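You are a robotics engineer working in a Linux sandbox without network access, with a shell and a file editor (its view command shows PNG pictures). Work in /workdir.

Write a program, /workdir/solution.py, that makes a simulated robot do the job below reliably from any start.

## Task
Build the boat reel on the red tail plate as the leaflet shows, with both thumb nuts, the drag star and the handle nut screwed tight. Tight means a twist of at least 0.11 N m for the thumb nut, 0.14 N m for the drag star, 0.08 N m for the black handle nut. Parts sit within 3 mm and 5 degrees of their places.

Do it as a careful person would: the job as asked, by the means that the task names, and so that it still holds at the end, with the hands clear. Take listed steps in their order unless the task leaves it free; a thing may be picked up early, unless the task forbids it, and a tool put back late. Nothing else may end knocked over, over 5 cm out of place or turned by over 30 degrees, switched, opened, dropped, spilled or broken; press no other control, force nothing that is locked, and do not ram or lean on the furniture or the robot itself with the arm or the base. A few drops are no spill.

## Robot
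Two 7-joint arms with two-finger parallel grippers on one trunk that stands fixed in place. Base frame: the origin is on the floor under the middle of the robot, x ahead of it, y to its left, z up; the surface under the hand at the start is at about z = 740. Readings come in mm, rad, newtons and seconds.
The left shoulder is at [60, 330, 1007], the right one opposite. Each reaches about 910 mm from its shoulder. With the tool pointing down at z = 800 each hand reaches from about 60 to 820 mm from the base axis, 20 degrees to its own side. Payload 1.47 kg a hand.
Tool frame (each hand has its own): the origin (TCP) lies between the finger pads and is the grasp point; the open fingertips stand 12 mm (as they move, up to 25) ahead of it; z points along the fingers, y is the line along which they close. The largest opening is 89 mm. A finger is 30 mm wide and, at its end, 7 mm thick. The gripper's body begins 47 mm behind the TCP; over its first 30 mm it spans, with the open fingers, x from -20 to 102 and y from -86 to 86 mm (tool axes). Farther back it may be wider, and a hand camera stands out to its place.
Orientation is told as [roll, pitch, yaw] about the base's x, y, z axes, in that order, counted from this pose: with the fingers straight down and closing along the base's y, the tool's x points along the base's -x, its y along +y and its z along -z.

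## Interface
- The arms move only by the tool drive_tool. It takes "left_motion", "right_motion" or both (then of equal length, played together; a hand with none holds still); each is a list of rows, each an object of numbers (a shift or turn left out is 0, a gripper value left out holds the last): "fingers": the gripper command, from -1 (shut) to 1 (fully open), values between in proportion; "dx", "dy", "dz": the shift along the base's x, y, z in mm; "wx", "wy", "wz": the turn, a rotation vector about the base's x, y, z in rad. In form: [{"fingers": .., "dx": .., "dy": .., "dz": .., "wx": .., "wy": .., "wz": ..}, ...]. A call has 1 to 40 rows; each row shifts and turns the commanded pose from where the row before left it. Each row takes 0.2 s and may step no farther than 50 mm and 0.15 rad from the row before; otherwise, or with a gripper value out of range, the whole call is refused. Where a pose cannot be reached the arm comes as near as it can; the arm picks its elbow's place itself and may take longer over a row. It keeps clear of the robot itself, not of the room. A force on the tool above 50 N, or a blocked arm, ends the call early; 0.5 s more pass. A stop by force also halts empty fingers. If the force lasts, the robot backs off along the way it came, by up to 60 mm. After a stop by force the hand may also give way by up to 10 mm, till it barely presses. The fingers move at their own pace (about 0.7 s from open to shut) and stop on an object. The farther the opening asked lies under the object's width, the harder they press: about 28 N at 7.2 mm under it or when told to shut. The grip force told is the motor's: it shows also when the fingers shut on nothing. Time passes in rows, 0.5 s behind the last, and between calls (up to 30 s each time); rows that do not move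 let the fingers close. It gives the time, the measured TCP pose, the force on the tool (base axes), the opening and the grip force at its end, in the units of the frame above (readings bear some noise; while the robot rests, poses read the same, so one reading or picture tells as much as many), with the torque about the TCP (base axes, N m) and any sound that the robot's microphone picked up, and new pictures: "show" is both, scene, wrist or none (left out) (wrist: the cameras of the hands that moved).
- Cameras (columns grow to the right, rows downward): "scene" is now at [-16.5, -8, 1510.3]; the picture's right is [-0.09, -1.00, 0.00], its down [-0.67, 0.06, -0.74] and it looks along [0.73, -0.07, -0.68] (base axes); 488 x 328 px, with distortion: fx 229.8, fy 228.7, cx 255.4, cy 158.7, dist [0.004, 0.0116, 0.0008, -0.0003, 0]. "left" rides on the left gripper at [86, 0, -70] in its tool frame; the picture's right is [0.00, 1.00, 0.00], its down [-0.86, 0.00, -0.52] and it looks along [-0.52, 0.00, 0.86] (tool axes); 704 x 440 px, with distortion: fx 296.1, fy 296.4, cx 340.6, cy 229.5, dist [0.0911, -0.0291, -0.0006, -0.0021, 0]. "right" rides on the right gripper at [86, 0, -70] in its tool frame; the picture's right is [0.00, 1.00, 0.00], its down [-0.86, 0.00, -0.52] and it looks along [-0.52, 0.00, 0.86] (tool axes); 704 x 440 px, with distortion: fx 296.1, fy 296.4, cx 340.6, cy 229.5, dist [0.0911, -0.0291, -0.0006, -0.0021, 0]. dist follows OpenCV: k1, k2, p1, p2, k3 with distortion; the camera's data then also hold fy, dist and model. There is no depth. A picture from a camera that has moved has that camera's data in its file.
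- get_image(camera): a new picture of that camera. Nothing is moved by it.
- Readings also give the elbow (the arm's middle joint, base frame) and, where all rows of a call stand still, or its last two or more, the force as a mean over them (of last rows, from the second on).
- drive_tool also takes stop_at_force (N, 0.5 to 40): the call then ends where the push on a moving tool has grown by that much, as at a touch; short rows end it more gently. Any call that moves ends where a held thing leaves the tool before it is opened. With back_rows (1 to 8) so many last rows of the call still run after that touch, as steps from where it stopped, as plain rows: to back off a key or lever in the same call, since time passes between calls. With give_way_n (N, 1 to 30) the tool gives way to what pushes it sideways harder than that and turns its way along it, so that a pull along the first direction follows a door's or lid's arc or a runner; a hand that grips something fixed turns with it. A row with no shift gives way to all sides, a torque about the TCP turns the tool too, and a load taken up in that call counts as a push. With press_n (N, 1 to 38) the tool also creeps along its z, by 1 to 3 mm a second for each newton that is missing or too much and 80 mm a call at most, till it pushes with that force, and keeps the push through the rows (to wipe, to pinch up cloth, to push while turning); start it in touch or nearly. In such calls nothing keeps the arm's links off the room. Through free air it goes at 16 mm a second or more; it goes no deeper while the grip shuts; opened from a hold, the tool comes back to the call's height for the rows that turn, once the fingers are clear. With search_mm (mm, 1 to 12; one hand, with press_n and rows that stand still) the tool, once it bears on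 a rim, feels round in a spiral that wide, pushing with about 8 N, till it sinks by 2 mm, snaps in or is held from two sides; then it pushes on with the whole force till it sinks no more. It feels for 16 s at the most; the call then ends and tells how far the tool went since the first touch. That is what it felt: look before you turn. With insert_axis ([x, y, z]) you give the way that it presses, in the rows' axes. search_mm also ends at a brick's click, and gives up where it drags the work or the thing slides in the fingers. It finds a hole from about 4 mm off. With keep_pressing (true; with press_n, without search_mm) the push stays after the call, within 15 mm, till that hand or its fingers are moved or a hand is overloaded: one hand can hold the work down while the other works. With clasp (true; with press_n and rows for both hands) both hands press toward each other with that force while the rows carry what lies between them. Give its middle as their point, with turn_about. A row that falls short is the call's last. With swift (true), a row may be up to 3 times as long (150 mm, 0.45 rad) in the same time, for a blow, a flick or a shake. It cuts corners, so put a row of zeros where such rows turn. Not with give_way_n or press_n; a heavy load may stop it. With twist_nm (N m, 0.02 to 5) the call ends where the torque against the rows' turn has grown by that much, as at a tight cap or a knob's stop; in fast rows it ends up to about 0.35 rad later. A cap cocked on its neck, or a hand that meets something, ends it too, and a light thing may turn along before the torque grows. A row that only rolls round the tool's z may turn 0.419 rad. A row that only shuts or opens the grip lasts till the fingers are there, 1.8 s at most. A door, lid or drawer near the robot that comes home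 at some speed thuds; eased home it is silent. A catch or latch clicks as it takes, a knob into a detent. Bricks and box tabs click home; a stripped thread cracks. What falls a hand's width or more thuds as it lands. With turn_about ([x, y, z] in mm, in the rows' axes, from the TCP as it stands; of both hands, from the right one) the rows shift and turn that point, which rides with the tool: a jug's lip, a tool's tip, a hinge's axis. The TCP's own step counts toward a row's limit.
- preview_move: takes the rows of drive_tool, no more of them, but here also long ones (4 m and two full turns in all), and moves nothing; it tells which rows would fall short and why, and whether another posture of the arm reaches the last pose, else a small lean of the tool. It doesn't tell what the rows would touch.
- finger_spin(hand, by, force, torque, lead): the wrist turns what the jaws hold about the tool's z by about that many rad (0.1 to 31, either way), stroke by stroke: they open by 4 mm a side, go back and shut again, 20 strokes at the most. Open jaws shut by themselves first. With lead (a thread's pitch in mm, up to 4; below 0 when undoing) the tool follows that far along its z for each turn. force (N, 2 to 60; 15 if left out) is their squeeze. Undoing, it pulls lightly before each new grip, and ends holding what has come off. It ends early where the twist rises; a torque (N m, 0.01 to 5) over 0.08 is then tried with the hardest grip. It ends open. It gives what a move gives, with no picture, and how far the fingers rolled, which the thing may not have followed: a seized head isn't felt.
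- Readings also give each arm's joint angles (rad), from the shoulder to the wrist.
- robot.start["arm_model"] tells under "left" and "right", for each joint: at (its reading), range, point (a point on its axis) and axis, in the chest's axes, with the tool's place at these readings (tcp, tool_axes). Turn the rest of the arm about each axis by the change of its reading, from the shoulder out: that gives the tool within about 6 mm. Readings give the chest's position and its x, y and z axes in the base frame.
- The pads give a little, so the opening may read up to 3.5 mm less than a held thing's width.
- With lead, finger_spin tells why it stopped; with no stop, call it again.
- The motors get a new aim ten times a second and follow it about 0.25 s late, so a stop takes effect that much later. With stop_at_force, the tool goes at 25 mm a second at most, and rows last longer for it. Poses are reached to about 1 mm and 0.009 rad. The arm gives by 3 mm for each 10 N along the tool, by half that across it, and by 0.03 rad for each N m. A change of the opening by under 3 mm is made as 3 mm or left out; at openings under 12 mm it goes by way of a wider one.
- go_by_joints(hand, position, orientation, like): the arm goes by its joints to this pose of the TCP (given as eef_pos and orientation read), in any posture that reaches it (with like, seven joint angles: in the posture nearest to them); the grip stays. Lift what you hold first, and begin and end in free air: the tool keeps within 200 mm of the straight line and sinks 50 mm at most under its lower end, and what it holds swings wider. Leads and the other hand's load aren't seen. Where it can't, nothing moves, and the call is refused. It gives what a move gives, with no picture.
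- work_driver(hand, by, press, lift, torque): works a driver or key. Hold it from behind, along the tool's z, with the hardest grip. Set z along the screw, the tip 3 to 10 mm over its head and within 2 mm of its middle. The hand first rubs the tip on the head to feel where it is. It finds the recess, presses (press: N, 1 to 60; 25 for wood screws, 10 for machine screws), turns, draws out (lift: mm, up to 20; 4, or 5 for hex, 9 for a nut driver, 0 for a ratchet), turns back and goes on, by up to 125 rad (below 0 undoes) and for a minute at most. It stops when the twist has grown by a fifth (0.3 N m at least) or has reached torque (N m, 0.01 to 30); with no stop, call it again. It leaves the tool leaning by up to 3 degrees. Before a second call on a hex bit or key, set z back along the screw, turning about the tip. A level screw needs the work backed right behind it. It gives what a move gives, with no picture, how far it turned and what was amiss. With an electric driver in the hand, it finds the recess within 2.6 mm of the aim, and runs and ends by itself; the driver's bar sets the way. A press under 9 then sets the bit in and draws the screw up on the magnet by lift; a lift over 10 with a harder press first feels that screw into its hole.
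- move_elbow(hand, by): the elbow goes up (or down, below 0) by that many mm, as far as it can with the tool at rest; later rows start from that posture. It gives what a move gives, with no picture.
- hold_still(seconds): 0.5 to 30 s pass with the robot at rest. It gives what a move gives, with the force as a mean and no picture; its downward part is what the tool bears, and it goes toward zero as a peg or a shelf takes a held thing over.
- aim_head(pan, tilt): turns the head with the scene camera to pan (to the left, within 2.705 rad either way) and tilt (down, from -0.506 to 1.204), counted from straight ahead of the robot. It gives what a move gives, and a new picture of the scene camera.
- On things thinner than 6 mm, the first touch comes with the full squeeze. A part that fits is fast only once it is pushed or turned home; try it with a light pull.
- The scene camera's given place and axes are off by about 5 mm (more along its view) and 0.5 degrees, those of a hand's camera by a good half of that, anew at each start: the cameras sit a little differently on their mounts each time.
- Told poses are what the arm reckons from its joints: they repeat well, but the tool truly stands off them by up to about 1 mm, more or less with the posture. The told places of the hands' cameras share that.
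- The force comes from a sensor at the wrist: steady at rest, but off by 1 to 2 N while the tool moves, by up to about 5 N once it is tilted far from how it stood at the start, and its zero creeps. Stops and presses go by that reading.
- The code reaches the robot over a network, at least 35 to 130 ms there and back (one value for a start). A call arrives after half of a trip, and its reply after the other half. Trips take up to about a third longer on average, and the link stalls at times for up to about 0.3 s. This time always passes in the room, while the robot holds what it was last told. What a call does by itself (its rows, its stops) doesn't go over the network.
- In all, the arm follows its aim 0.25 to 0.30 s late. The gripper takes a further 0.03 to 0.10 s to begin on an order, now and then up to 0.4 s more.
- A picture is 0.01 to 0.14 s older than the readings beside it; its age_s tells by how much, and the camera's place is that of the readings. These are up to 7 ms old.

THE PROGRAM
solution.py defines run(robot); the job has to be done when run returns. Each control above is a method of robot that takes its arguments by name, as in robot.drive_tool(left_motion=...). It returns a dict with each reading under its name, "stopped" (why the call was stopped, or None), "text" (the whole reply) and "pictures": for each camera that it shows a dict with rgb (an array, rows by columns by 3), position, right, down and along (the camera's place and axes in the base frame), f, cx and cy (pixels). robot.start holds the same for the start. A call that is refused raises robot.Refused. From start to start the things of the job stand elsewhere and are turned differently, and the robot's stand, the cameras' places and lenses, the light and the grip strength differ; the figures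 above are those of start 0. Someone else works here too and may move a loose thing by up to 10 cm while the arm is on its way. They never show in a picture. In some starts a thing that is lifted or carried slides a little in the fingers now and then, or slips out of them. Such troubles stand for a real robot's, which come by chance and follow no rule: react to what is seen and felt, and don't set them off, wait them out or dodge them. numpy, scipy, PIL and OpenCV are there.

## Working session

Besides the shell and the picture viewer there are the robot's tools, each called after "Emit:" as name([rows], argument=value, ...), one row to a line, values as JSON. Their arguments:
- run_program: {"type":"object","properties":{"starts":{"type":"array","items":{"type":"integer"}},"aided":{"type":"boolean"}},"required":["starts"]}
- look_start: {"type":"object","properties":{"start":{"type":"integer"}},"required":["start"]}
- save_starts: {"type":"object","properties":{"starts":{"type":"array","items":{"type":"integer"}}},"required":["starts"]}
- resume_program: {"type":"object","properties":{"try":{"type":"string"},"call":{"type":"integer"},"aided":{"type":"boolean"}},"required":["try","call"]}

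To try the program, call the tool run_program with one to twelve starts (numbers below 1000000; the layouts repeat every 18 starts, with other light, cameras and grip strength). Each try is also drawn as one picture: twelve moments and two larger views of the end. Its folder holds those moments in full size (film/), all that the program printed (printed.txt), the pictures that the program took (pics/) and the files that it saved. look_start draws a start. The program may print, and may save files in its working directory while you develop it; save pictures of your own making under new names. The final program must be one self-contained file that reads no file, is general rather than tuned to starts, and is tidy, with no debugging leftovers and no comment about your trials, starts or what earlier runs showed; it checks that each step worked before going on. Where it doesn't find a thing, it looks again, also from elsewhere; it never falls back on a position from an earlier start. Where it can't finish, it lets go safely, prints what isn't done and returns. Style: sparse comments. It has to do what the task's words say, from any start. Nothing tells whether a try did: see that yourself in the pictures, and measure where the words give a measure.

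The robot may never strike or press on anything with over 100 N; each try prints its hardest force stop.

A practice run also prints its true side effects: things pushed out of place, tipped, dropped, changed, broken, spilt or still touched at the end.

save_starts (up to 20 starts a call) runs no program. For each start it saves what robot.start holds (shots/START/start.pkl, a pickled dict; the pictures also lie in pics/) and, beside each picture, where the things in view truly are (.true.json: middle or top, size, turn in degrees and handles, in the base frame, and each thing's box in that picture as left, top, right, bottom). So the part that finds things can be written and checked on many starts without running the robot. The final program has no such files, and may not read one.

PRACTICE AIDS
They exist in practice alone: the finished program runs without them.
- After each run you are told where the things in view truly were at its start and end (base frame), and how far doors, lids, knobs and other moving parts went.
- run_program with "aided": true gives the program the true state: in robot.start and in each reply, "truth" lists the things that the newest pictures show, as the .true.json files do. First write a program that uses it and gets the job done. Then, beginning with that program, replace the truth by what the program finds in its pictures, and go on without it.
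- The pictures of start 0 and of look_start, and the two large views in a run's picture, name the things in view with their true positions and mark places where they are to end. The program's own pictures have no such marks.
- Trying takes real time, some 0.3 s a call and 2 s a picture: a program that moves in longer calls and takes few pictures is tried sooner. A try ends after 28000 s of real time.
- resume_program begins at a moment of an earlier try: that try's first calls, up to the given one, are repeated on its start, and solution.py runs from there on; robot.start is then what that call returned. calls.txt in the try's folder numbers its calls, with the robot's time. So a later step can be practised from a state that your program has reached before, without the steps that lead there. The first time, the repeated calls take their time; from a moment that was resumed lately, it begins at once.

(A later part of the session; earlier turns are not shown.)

```bash
cd /workdir && ls && diff -r src dev/src_026 && echo same && wc -l src/* && free -g && nproc
```

```text
alltrue.txt
dev
pics
runs
shots
solution.py
src
start0
v
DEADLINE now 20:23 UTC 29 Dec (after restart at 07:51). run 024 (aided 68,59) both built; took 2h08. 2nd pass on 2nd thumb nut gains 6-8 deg
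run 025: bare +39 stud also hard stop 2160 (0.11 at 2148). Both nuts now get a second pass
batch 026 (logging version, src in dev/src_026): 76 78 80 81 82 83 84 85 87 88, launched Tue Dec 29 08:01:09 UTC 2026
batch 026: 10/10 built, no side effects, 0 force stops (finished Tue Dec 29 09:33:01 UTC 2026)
same
  208 src/a_geometry.py
  108 src/b_models.py
  207 src/c_vision.py
  225 src/d_finding.py
  177 src/e_arms.py
  256 src/f_plans.py
  211 src/g_bench.py
  378 src/h_job.py
 1770 total
               total        used        free      shared  buff/cache   available
Mem:               3           0           3           0           0           3
Swap:              0           0           0
2
```

```bash
cd /workdir && cat dev/build.py && python3 dev/build.py && sed -n 1,420p dev/sol.py
```

```text
import glob
def build(path='/workdir/dev/sol.py'):
    s='\n'.join(open(f).read() for f in sorted(glob.glob('/workdir/src/*.py')))
    open(path,'w').write(s); return s
if __name__=='__main__': build()
"""Builds the boat reel on its tail plate with two arms, guided by the hand cameras and by touch."""
import copy
import itertools
from collections import namedtuple
from functools import cached_property, partial

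import cv2
import numpy as np
from numpy import pi
from numpy.linalg import inv, norm
from scipy.spatial.transform import Rotation

TABLE = 740.0
BOARD = 12.0
UP = np.array([0.0, 0.0, 1.0])


# ---------------------------------------------------------------- poses

def pose(place=(0, 0, 0), axes=np.eye(3)):
    T = np.eye(4)
    T[:3, :3], T[:3, 3] = axes, place
    return T


def shift(x=0.0, y=0.0, z=0.0):
    return pose((x, y, z))


def turn(x=0.0, y=0.0, z=0.0):
    return pose(axes=cv2.Rodrigues(np.array([x, y, z], float))[0])


def apply(T, points):
    return np.asarray(points) @ T[:3, :3].T + T[:3, 3]


def turn_of(T):
    return Rotation.from_matrix(T[:3, :3]).as_rotvec()


def twist_of(T):
    return np.r_[T[:3, 3], turn_of(T)]


def from_twist(twist):
    return shift(*twist[:3]) @ turn(*twist[3:])


def about(point, T):
    return shift(*point) @ T @ shift(*-np.asarray(point))


def yaw_of(T):
    return np.arctan2(T[1, 0], T[0, 0])


def tilt_of(T):
    return np.arccos(np.clip(T[2, 2], -1, 1))


def wrap(angle):
    return (angle + pi) % (2 * pi) - pi


def ramp(x, zero, one):
    return np.clip((x - zero) / (one - zero), 0, 1)


def unit(v):
    return v / np.maximum(norm(v, axis=-1, keepdims=True), 1e-9)


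# ---------------------------------------------------------------- shapes

STEEL, BRASS, BLACK, RED, CREAM, SLATE, PINE, HOLE = COLOURS = range(8)
DIRECTIONS = np.array([[np.sqrt(1 - z * z) * np.cos(2.4 * i), np.sqrt(1 - z * z) * np.sin(2.4 * i), z]
                       for i, z in enumerate(np.linspace(-0.99, 0.99, 120))])


class Prism:
    """A convex outline (anticlockwise) drawn out from z0 to z1."""

    def __init__(self, outline, z0, z1, colour, T=np.eye(4)):
        a = np.array(outline, float)
        b = np.roll(a, -1, 0)
        n = len(a)
        along = np.c_[unit(b - a), np.zeros(n)]
        out = np.cross(along, UP)
        heights = np.linspace(z0, z1, int((z1 - z0) / 2) + 3)[1:-1]
        edges, skin = [], []
        for i in range(n):
            length = norm(b[i] - a[i])
            count = max(1, round(length / 2))
            for u in (np.arange(count) + 0.5) / count:
                x, y = a[i] + u * (b[i] - a[i])
                edges += [[(x, y, z0), along[i], out[i], -UP], [(x, y, z1), along[i], out[i], UP]]
                skin += [[x, y, z, *out[i], length / count * (z1 - z0) / len(heights)] for z in heights]
            edges += [[(*a[i], z), UP, out[i - 1], out[i]] for z in heights]
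        step = np.clip(np.ptp(a, axis=0).min() / 6, 1, 3)
        grid = np.mgrid[a[:, 0].min() + step / 2:a[:, 0].max():step, a[:, 1].min() + step / 2:a[:, 1].max():step]
        grid = grid.reshape(2, -1).T
        limits = (out[:, :2] * a).sum(1)
        for x, y in grid[(grid @ out[:, :2].T < limits).all(1)]:
            skin += [[x, y, z0, 0, 0, -1, step ** 2], [x, y, z1, 0, 0, 1, step ** 2]]
        R = T[:3, :3]
        skin = np.array(skin)
        self.colour = colour
        self.corners = apply(T, np.r_[np.c_[a, np.full(n, z0)], np.c_[a, np.full(n, z1)]])
        self.normals = np.r_[out, [UP, -UP]] @ R.T
        self.limits = np.r_[limits, z1, -z0] + self.normals @ T[:3, 3]
        self.edges = np.array(edges) @ R.T
        self.edges[:, 0] += T[:3, 3]
        self.skin = np.c_[apply(T, skin[:, :3]), skin[:, 3:6] @ R.T, skin[:, 6]]

    def holds(self, points):
        return (points @ self.normals.T < self.limits).all(1)


def rod(x, y, diameter, z0, z1, colour):
    n = 2 * int(7 + diameter / 4)
    angles = np.arange(n) * 2 * pi / n
    radius = diameter / (1 + np.cos(pi / n))
    return Prism(np.c_[x + radius * np.cos(angles), y + radius * np.sin(angles)], z0, z1, colour)


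def bore(x, y, diameter, z0, z1):
    return rod(x, y, diameter, z0 - 0.05, z1 + 0.05, HOLE)


def block(x0, x1, y0, y1, z0, z1, colour):
    return Prism([(x0, y0), (x1, y0), (x1, y1), (x0, y1)], z0, z1, colour)


class Shape:
    """A union of prisms, with samples of its edges (point, direction, two face normals) and of its skin."""

    def __init__(self, *prisms):
        self.prisms = prisms
        self.normals = np.concatenate([p.normals for p in prisms]).astype(np.float32)
        self.limits = np.concatenate([p.limits for p in prisms]).astype(np.float32)
        self.firsts = np.cumsum([0] + [len(p.limits) for p in prisms[:-1]])
        self.colours = np.array([p.colour for p in prisms])
        self.corners = np.concatenate([p.corners for p in prisms if p.colour != HOLE])
        self.centre = (self.corners.min(0) + self.corners.max(0)) / 2
        self.radius = norm(self.corners - self.centre, axis=1).max()
        edges, skin, owners = [], [], []
        for i, p in enumerate(prisms):
            e, s = p.edges, p.skin
            across = 0.2 * (e[:, 2] - e[:, 3])
            for q in prisms:
                if q is not p:
                    buried = q.holds(e[:, 0] + 0.02 * (e[:, 2] + e[:, 3]))
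                    if q.colour == p.colour:
                        buried |= q.holds(e[:, 0] + across) | q.holds(e[:, 0] - across)
                    e, across = e[~buried], across[~buried]
                    s = s[~q.holds(s[:, :3] + (0.02 if prisms.index(q) > i else -0.02) * s[:, 3:6])]
            edges.append(e)
            owners.append(np.full(len(e), i))
            skin.append(np.c_[s, np.full(len(s), p.colour)])
        mix = np.random.default_rng(0).permutation
        order = mix(sum(map(len, edges)))
        self.edges, self.owners = np.concatenate(edges)[order], np.concatenate(owners)[order]
        self.skin = mix(np.concatenate(skin))
        self.mouths = []
        for p in prisms:
            low, high = p.corners.min(0), p.corners.max(0)
            for z, side in [(low[2], -1), (high[2], 1)] * (p.colour == HOLE):
                middle = np.r_[(low + high)[:2] / 2, z]
                if not any(q.holds(middle[None])[0] for q in prisms if q is not p):
                    self.mouths.append((middle, (high - low)[0] / 2, side))

    @cached_property
    def cloud(self):
        """Points all over the shape, to keep clear of."""
        points = np.r_[self.edges[:, 0], self.skin[:, :3]]
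        cells = np.round(points / (10 if self.radius > 200 else 2))
        return points[np.unique(cells, axis=0, return_index=True)[1]]

    @cached_property
    def patches(self):
        """An even spread of skin samples, and the area that each shows toward each of DIRECTIONS."""
        skin = self.skin[(self.skin[:, 7] != HOLE) | (abs(self.skin[:, 5]) > 0.5)]
        keys = np.c_[skin[:, :3], 0.3 * self.radius * skin[:, 3:6], 99 * (skin[:, 7] == HOLE)]
        gap, owner, chosen = np.full(len(skin), np.inf), np.zeros(len(skin), int), []
        for k in range(220):
            distance = norm(keys - keys[gap.argmax()], axis=1)
            owner[distance < gap], gap = k, np.minimum(gap, distance)
        for k in np.unique(owner):
            group = np.flatnonzero(owner == k)
            chosen.append(group[norm(keys[group] - keys[group].mean(0), axis=1).argmin()])
        area = np.bincount(owner, skin[:, 6] * np.where(skin[:, 7] == HOLE, 3, 1))[owner[chosen]]
        seen = [self.cast(np.eye(4), eye, skin[chosen, :3] - eye)[0] > 0.999 for eye in 1000 * DIRECTIONS]
        return skin[chosen].astype(np.float32), (np.array(seen) * area).astype(np.float32)

    def cast(self, T, eye, rays):
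        """Where each ray (as a share of its length) first meets the shape, and the colour there."""
        depth, colour = np.full(len(rays), np.inf), np.full(len(rays), -1)
        eye, rays = apply(inv(T), eye), rays @ T[:3, :3]
        near = norm(np.cross(unit(rays), self.centre - eye), axis=1) < self.radius
        if near.any():
            rate = self.normals @ rays[near].T.astype(np.float32) + np.float32(1e-9)
            t = (self.limits - self.normals @ eye.astype(np.float32))[:, None] / rate
            enter = np.maximum.reduceat(np.where(rate < 0, t, -np.inf), self.firsts)
            leave = np.minimum.reduceat(np.where(rate > 0, t, np.inf), self.firsts)
            enter[(enter > leave) | (enter < 0)] = np.inf
            depth[near], colour[near] = enter.min(0), self.colours[enter.argmin(0)]
        return depth, np.where(np.isinf(depth), -1, colour)


# ---------------------------------------------------------------- the kit, in mm, each part as it sits in the reel

STUDS = [(-39.0, 0.0), (39.0, 0.0)]
FOOT_RODS = [(-18.0, 34.6), (18.0, 34.6)]
SHAFT = (0.0, -23.0)
KNOB = (-51.0, 0.0)

JIG = Shape(block(-69.7, 69.7, -69.7, 69.7, 0.5, 11.4, SLATE),
            *[rod(s * x, y, 9.3, 11.4, 22.7, CREAM) for x, y in [(37.2, 37.4), (45.4, -26.1), (11.6, -54.8)]
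              for s in (-1, 1)])
TAIL = Shape(rod(0, 0, 94, 2, 13.6, RED), block(-5.9, 5.9, -58.8, -46, 2, 9, STEEL),
             rod(0, -40, 11, 13.6, 57.6, STEEL), rod(0, 0, 4.3, 13.6, 75.6, STEEL),
             *[rod(*p, 4.5, 13.6, 89.4, STEEL) for p in STUDS], *[rod(*p, 4.3, 13.6, 65, STEEL) for p in FOOT_RODS])
SPOOL = Shape(rod(0, 0, 58.4, 0.5, 2, STEEL), rod(0, 0, 50.6, 2, 40.5, BRASS), rod(0, 0, 58.4, 40.5, 42, STEEL),
              bore(0, 0, 7, 0.5, 42))
FOOT = Shape(rod(-18, 0, 10.6, 0, 44, STEEL), rod(18, 0, 10.6, 0, 44, STEEL), block(-17, 17, 4, 8.5, 4, 40, STEEL),
             Prism([(-38, 18), (-28, 14.8), (-12, 13), (12, 13), (28, 14.8), (38, 18),
                    (38, 26), (28, 29.2), (12, 31), (-12, 31), (-28, 29.2), (-38, 26)], -11.5, -8.5, STEEL, turn(x=pi / 2)),
             bore(-18, 0, 5.1, 0, 44), bore(18, 0, 5.1, 0, 44))
PILLAR = Shape(rod(0, 0, 11.8, 0, 43.7, STEEL), bore(0, 0, 5.1, 0, 43.7))
BRIDGE = Shape(rod(0, 0, 94, 0.8, 3.6, STEEL), rod(*SHAFT, 7.5, 3.6, 48, STEEL), rod(*SHAFT, 5.5, 48, 69, STEEL),
               *[bore(*p, 4.8, 0.8, 3.6) for p in [(0, 0)] + STUDS + FOOT_RODS])
PINION = Shape(rod(0, 0, 13.4, 0, 12, STEEL), bore(0, 0, 4.8, 0, 12))
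GEAR = Shape(rod(0, 0, 31.6, 0, 8, BRASS), bore(0, 0, 8, 0, 8))
WASHER = Shape(rod(0, 0, 26.8, 0.3, 2.6, BLACK), bore(0, 0, 8, 0.3, 2.6))
SPACER = Shape(rod(0, 0, 24.2, 0, 2, BRASS), rod(0, 0, 14.2, 2, 21, BRASS), bore(0, 0, 8, 0, 21))
COVER = Shape(rod(0, 0, 93.6, 0, 19.6, RED), rod(*SHAFT, 24.3, 19.6, 28.5, RED), rod(0, 3.7, 16.4, 19.6, 30, STEEL),
              bore(*SHAFT, 15, 0, 28.5), *[bore(*p, 4.8, 0, 19.6) for p in STUDS])
THUMB_NUT = Shape(rod(0, 0, 17.6, 0, 9.5, BRASS), bore(0, 0, 4.9, 0, 9.5))
STAR = Shape(*[Prism([(0, -5.5), (27.5, -2.9), (27.5, 2.9), (0, 5.5)], 0.3, 8.7, STEEL, turn(z=0.4 * pi * k))
               for k in range(5)], rod(0, 0, 18.6, 0.3, 8.7, STEEL), bore(0, 0, 8, 0.3, 8.7))
CRANK = Shape(rod(0, 0, 16, 0, 10.4, STEEL), rod(28, 0, 18, 0, 11, STEEL), block(-55, 28, -5.2, 5.2, 0, 4.6, STEEL),
              rod(*KNOB, 17, 6, 33.5, CREAM), bore(0, 0, 6, 0, 10.4))
CAP_NUT = Shape(rod(0, 0, 17.3, 0, 12, BLACK), rod(0, 0, 12.5, 12, 14.8, BLACK), bore(0, 0, 5.8, 0, 5))
STAND = Shape(JIG.prisms[0], rod(0, 0, 94, 14, 25.6, RED))
LEAFLET = Shape(Prism([(-96.5, 0), (96.5, 0), (0, 265)], -210, 210, CREAM, turn(x=pi / 2)))
LEAFLET_ROOM = Shape(Prism([(-101, 0), (101, 0), (5, 275), (-5, 275)], -220, 220, CREAM, turn(x=pi / 2)))


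def plank(pegs, top):
    return Shape(block(-100, 100, -135, 135, 0, BOARD, PINE), *[rod(*p, 4.5, BOARD, top, PINE) for p in pegs])


PLANKS = {1: plank([(47, -19), (47, -85), (-32, 93), (-70, 93), (-70, 27), (-68, -13)], 36),
          -1: plank([(58, -15), (-68, 53), (-68, -3), (-68, -53), (-68, -103)], 23)}


# least: the twist asked for; twist: the one aimed at; clear: how far the fingertips stay over the nut's seat
Thread = namedtuple("Thread", "turns travel least twist clear", defaults=[-np.inf])


class Part:
    """A part, its seat on the tail plate and the line along its z where the pads may bear."""

    def __init__(self, name, shape, seat, tip, grip, width, closing=None, spins=0, flips=False, thread=None):
        self.name, self.shape, self.seat = name, shape, shift(*seat)
        self.tip = tip              # height of the rod's tip that it goes over
        self.rise = tip - seat[2] + 8       # a height over its seat from which it is clear of that tip
        self.grip = grip            # x, y, lowest z, highest z
        self.width = width
        self.closing = closing      # directions that it may be gripped along; None for any
        self.spins = spins          # how many turns about z look alike; 0 for all
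        self.flips = flips          # whether either end may be up
        self.thread = thread
        self.pace = 2 * pi / len(closing) if spins == 5 else 0.01     # the turn from one grip on it to the next
        self.blind = len(shape.mouths) == 1
        base = norm(shape.prisms[0].corners[:, :2], axis=1).max()
        self.settles = 0 if spins == 1 else max(np.degrees(np.arctan2(base, shape.centre[2])) - 16, 0)   # from this tilt
        self.flip = about(shape.centre, turn(y=pi))
        self.pose = None

    def fills(self, opening):
        """Whether fingers that shut to this opening hold the part; a star is narrower across three of its tips."""
        return -(8 if self.shape is STAR else 4) < opening - self.width < 4

    def grip_frame(self, closing):
        """The frame on the grip line whose y is this closing direction; a star is held by two of its tips."""
        frame = shift(*self.grip[:2]) @ turn(z=closing - pi / 2)
        return frame @ shift(x=6.5 * np.sin(5 * closing)) if self.shape is STAR else frame

    def alike(self, A, B):
        """Whether two poses are much the same but for the part's symmetries."""
        if norm(apply(A, self.shape.centre) - apply(B, self.shape.centre)) > 5:
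            return False
        T = inv(A) @ B
        if self.flips and T[2, 2] < 0:
            T = T @ self.flip
        return tilt_of(T) < 0.3 and (not self.spins or abs(wrap(yaw_of(T) * self.spins)) < 0.3 * self.spins)


def kit():
    star_sides = pi / 2 + pi / 5 * np.arange(10)
    return [Part("spool", SPOOL, (0, 0, 14), 76, (0, 0, 28, 42), 58, flips=True),
            Part("foot", FOOT, (0, 34.6, 14), 65, (0, 0, 0, 44), 46.6, [0, pi], 1, True),
            *[Part("pillar", PILLAR, (*p, 14), 90, (0, 0, 0, 44), 12, flips=True) for p in STUDS[::-1]],
            Part("bridge plate", BRIDGE, (0, 0, 58), 90, (*SHAFT, 8, 46), 7.5, spins=1),
            Part("pinion", PINION, (0, 0, 62), 76, (0, 0, 0, 12), 13.4, flips=True),
            Part("main gear", GEAR, (*SHAFT, 62), 127, (0, 0, 0, 8), 32, flips=True),
            Part("drag washer", WASHER, (*SHAFT, 70), 127, (0, 0, 0, 3), 27, flips=True),
            Part("spacer", SPACER, (*SHAFT, 73), 127, (0, 0, 5, 21), 14.2),
            Part("side cover", COVER, (0, 0, 62), 127, (*SHAFT, 20, 29), 24.5, spins=1),
            *[Part("thumb nut", THUMB_NUT, (*p, 82), 90, (0, 0, 0, 9.5), 18, flips=True,
                   thread=Thread(6, 4.7, 0.11, 0.2)) for p in STUDS[::-1]],
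            Part("drag star", STAR, (*SHAFT, 94), 127, (0, 0, 0, 9), 54, star_sides, 5, True,
                 Thread(6, 7.5, 0.14, 0.21)),
            Part("crank", CRANK, (*SHAFT, 106), 127, (0, 0, 2, 11), 16, [pi / 2, -pi / 2], 1),
            Part("handle nut", CAP_NUT, (*SHAFT, 117), 127, (0, 0, 0, 12), 17.6, thread=Thread(7, 8, 0.08, 0.16, 6))]


# ---------------------------------------------------------------- seeing

def tip_of(opening):
    """How far the fingertips stand ahead of the TCP."""
    return np.interp(opening, [0, 13, 21.4, 34.3, 43.9, 56.1, 66.7, 77.9, 88.8],
                     [24.3, 25, 25, 24.5, 23.6, 21.8, 19.4, 16.2, 12.3])


FINGER = Shape(block(-15, 15, 0, 7, -40, 0, BLACK), block(-11, 11, 7, 13.5, -42, -6, BLACK),
               block(-19, 19, 2, 24, -56, -36, BLACK), block(-19, 19, 10, 50, -80, -46, BLACK))


def fingers_at(tool, opening):
    return [(FINGER, tool @ turn(z=a) @ shift(0, opening / 2, tip_of(opening))) for a in (0, pi)]


class Camera:
    """A hand camera: straightens its pictures and keeps the correction to its told place."""

    def __init__(self, picture):
        self.size = picture["rgb"].shape[1::-1]
        self.told_focal = np.array([picture["f"], picture["fy"]])
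        self.middle = np.array([picture["cx"], picture["cy"]])
        K = np.array([[picture["f"], 0, picture["cx"]], [0, picture["fy"], picture["cy"]], [0, 0, 1]])
        self.maps = cv2.initUndistortRectifyMap(K, np.array(picture["dist"]), None, K, self.size, cv2.CV_32FC1)
        self.valid = cv2.erode(cv2.remap(np.ones(self.size[::-1], np.uint8), *self.maps, cv2.INTER_NEAREST),
                               np.ones((7, 7)), borderValue=0) > 0
        self.fix, self.white = np.zeros(7), np.zeros(3)

    def balance(self, views):
        """Sets the white point by the bare wood of the table's near side."""
        spots = np.mgrid[350:500:10, -500:500:10, TABLE:TABLE + 1].reshape(3, -1).T
        wood = [sample(v.rgb, v.project(spots[v.shows(spots)])[:, None])[:, 0] for v in views]
        tones = np.log(np.concatenate(wood) + 6.0)
        light = tones.mean(1, keepdims=True)
        self.white = np.median(tones - light, axis=0) + np.median(light) - [0.24, 0, -0.245]


class View:
    def __init__(self, camera, picture, tool, opening):
        self.camera, self.tool, self.fingers = camera, tool, fingers_at(tool, opening)
        straight = cv2.remap(picture["rgb"], *camera.maps, cv2.INTER_CUBIC, borderMode=cv2.BORDER_REPLICATE)
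        self.rgb = cv2.GaussianBlur(straight, None, 0.6)
        self.told = pose(picture["position"], np.array([picture["right"], picture["down"], picture["along"]]).T)
        self.place()

    def place(self):
        self.pose = self.told @ from_twist(self.camera.fix[:6])
        self.eye = self.pose[:3, 3]
        self.focal = self.camera.told_focal * (1 + self.camera.fix[6])

    def project(self, points):
        c = (points - self.eye) @ self.pose[:3, :3]
        return c[..., :2] / np.maximum(c[..., 2:], 1) * self.focal + self.camera.middle

    def rays(self, pixels):
        return np.c_[(pixels - self.camera.middle) / self.focal, np.ones(len(pixels))] @ self.pose[:3, :3].T

    def shows(self, points, blockers=()):
        u, v = np.clip(self.project(points), 0, np.array(self.camera.size) - 1).astype(int).T
        seen = self.camera.valid[v, u]
        for shape, T in [*self.fingers, *blockers]:
            rays = points[seen] - self.eye
            seen[seen] = shape.cast(T, self.eye, rays)[0] > 1 - 0.7 / norm(rays, axis=1)
        return seen

    @cached_property
    def colours(self):
        """How well each pixel matches each colour, from -100 to 100."""
        r, g, b = cv2.split(np.log(self.rgb + np.float32(6)) - self.camera.white.astype(np.float32))
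        red, blue, light = r - g, b - g, (r + g + b) / 3
        warmth, hue = (red - blue) / 2, (red + blue) / 2
        tint = np.hypot(warmth, 1.5 * hue)
        dip = cv2.morphologyEx(light, cv2.MORPH_BLACKHAT, np.ones((9, 9)))
        match = {STEEL: ramp(tint, 0.15, 0.08) * ramp(light, -0.7, -0.3),
                 BRASS: ramp(blue, -0.45, -0.62),
                 BLACK: ramp(tint + 0.05 * np.maximum(light, -0.7), 0.15, 0.1) * ramp(light, 0.25, -0.05),
                 RED: ramp(hue, 0.04, 0.1),
                 CREAM: ramp(warmth, 0.19, 0.13) * ramp(abs(hue), 0.09, 0.05) * ramp(light, -0.5, -0.1),
                 SLATE: ramp(warmth, 0.03, -0.03) * ramp(light, 0.6, 0.3),
                 PINE: ramp(hue, -0.015, -0.05) * ramp(blue, -0.62, -0.45),
                 HOLE: 0.5 + 0.5 * np.maximum(ramp(light, -1.2, -1.8), ramp(dip, 0.3, 0.8))}
        return np.dstack([(200 * match[c] - 100).astype(np.int8) for c in COLOURS])

    def cover(self, things, margin=2):
        """The pixels taken up by these things."""
        mask = np.zeros(self.rgb.shape[:2], np.uint8)
        for shape, T in things:
            for prism in shape.prisms:
                outline = np.clip(self.project(apply(T, prism.corners)), -20000, 20000)
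                cv2.fillConvexPoly(mask, cv2.convexHull(np.rint(outline).astype(np.int32)), 1)
        return cv2.dilate(mask, np.ones((2 * margin + 1,) * 2)) > 0


def sample(image, pixels):
    return cv2.remap(image, pixels.astype(np.float32), None, cv2.INTER_LINEAR, borderMode=cv2.BORDER_REPLICATE)


class Trace:
    """The visible edges of a shape in one view, with the picture's contrast along a short line across each."""
```

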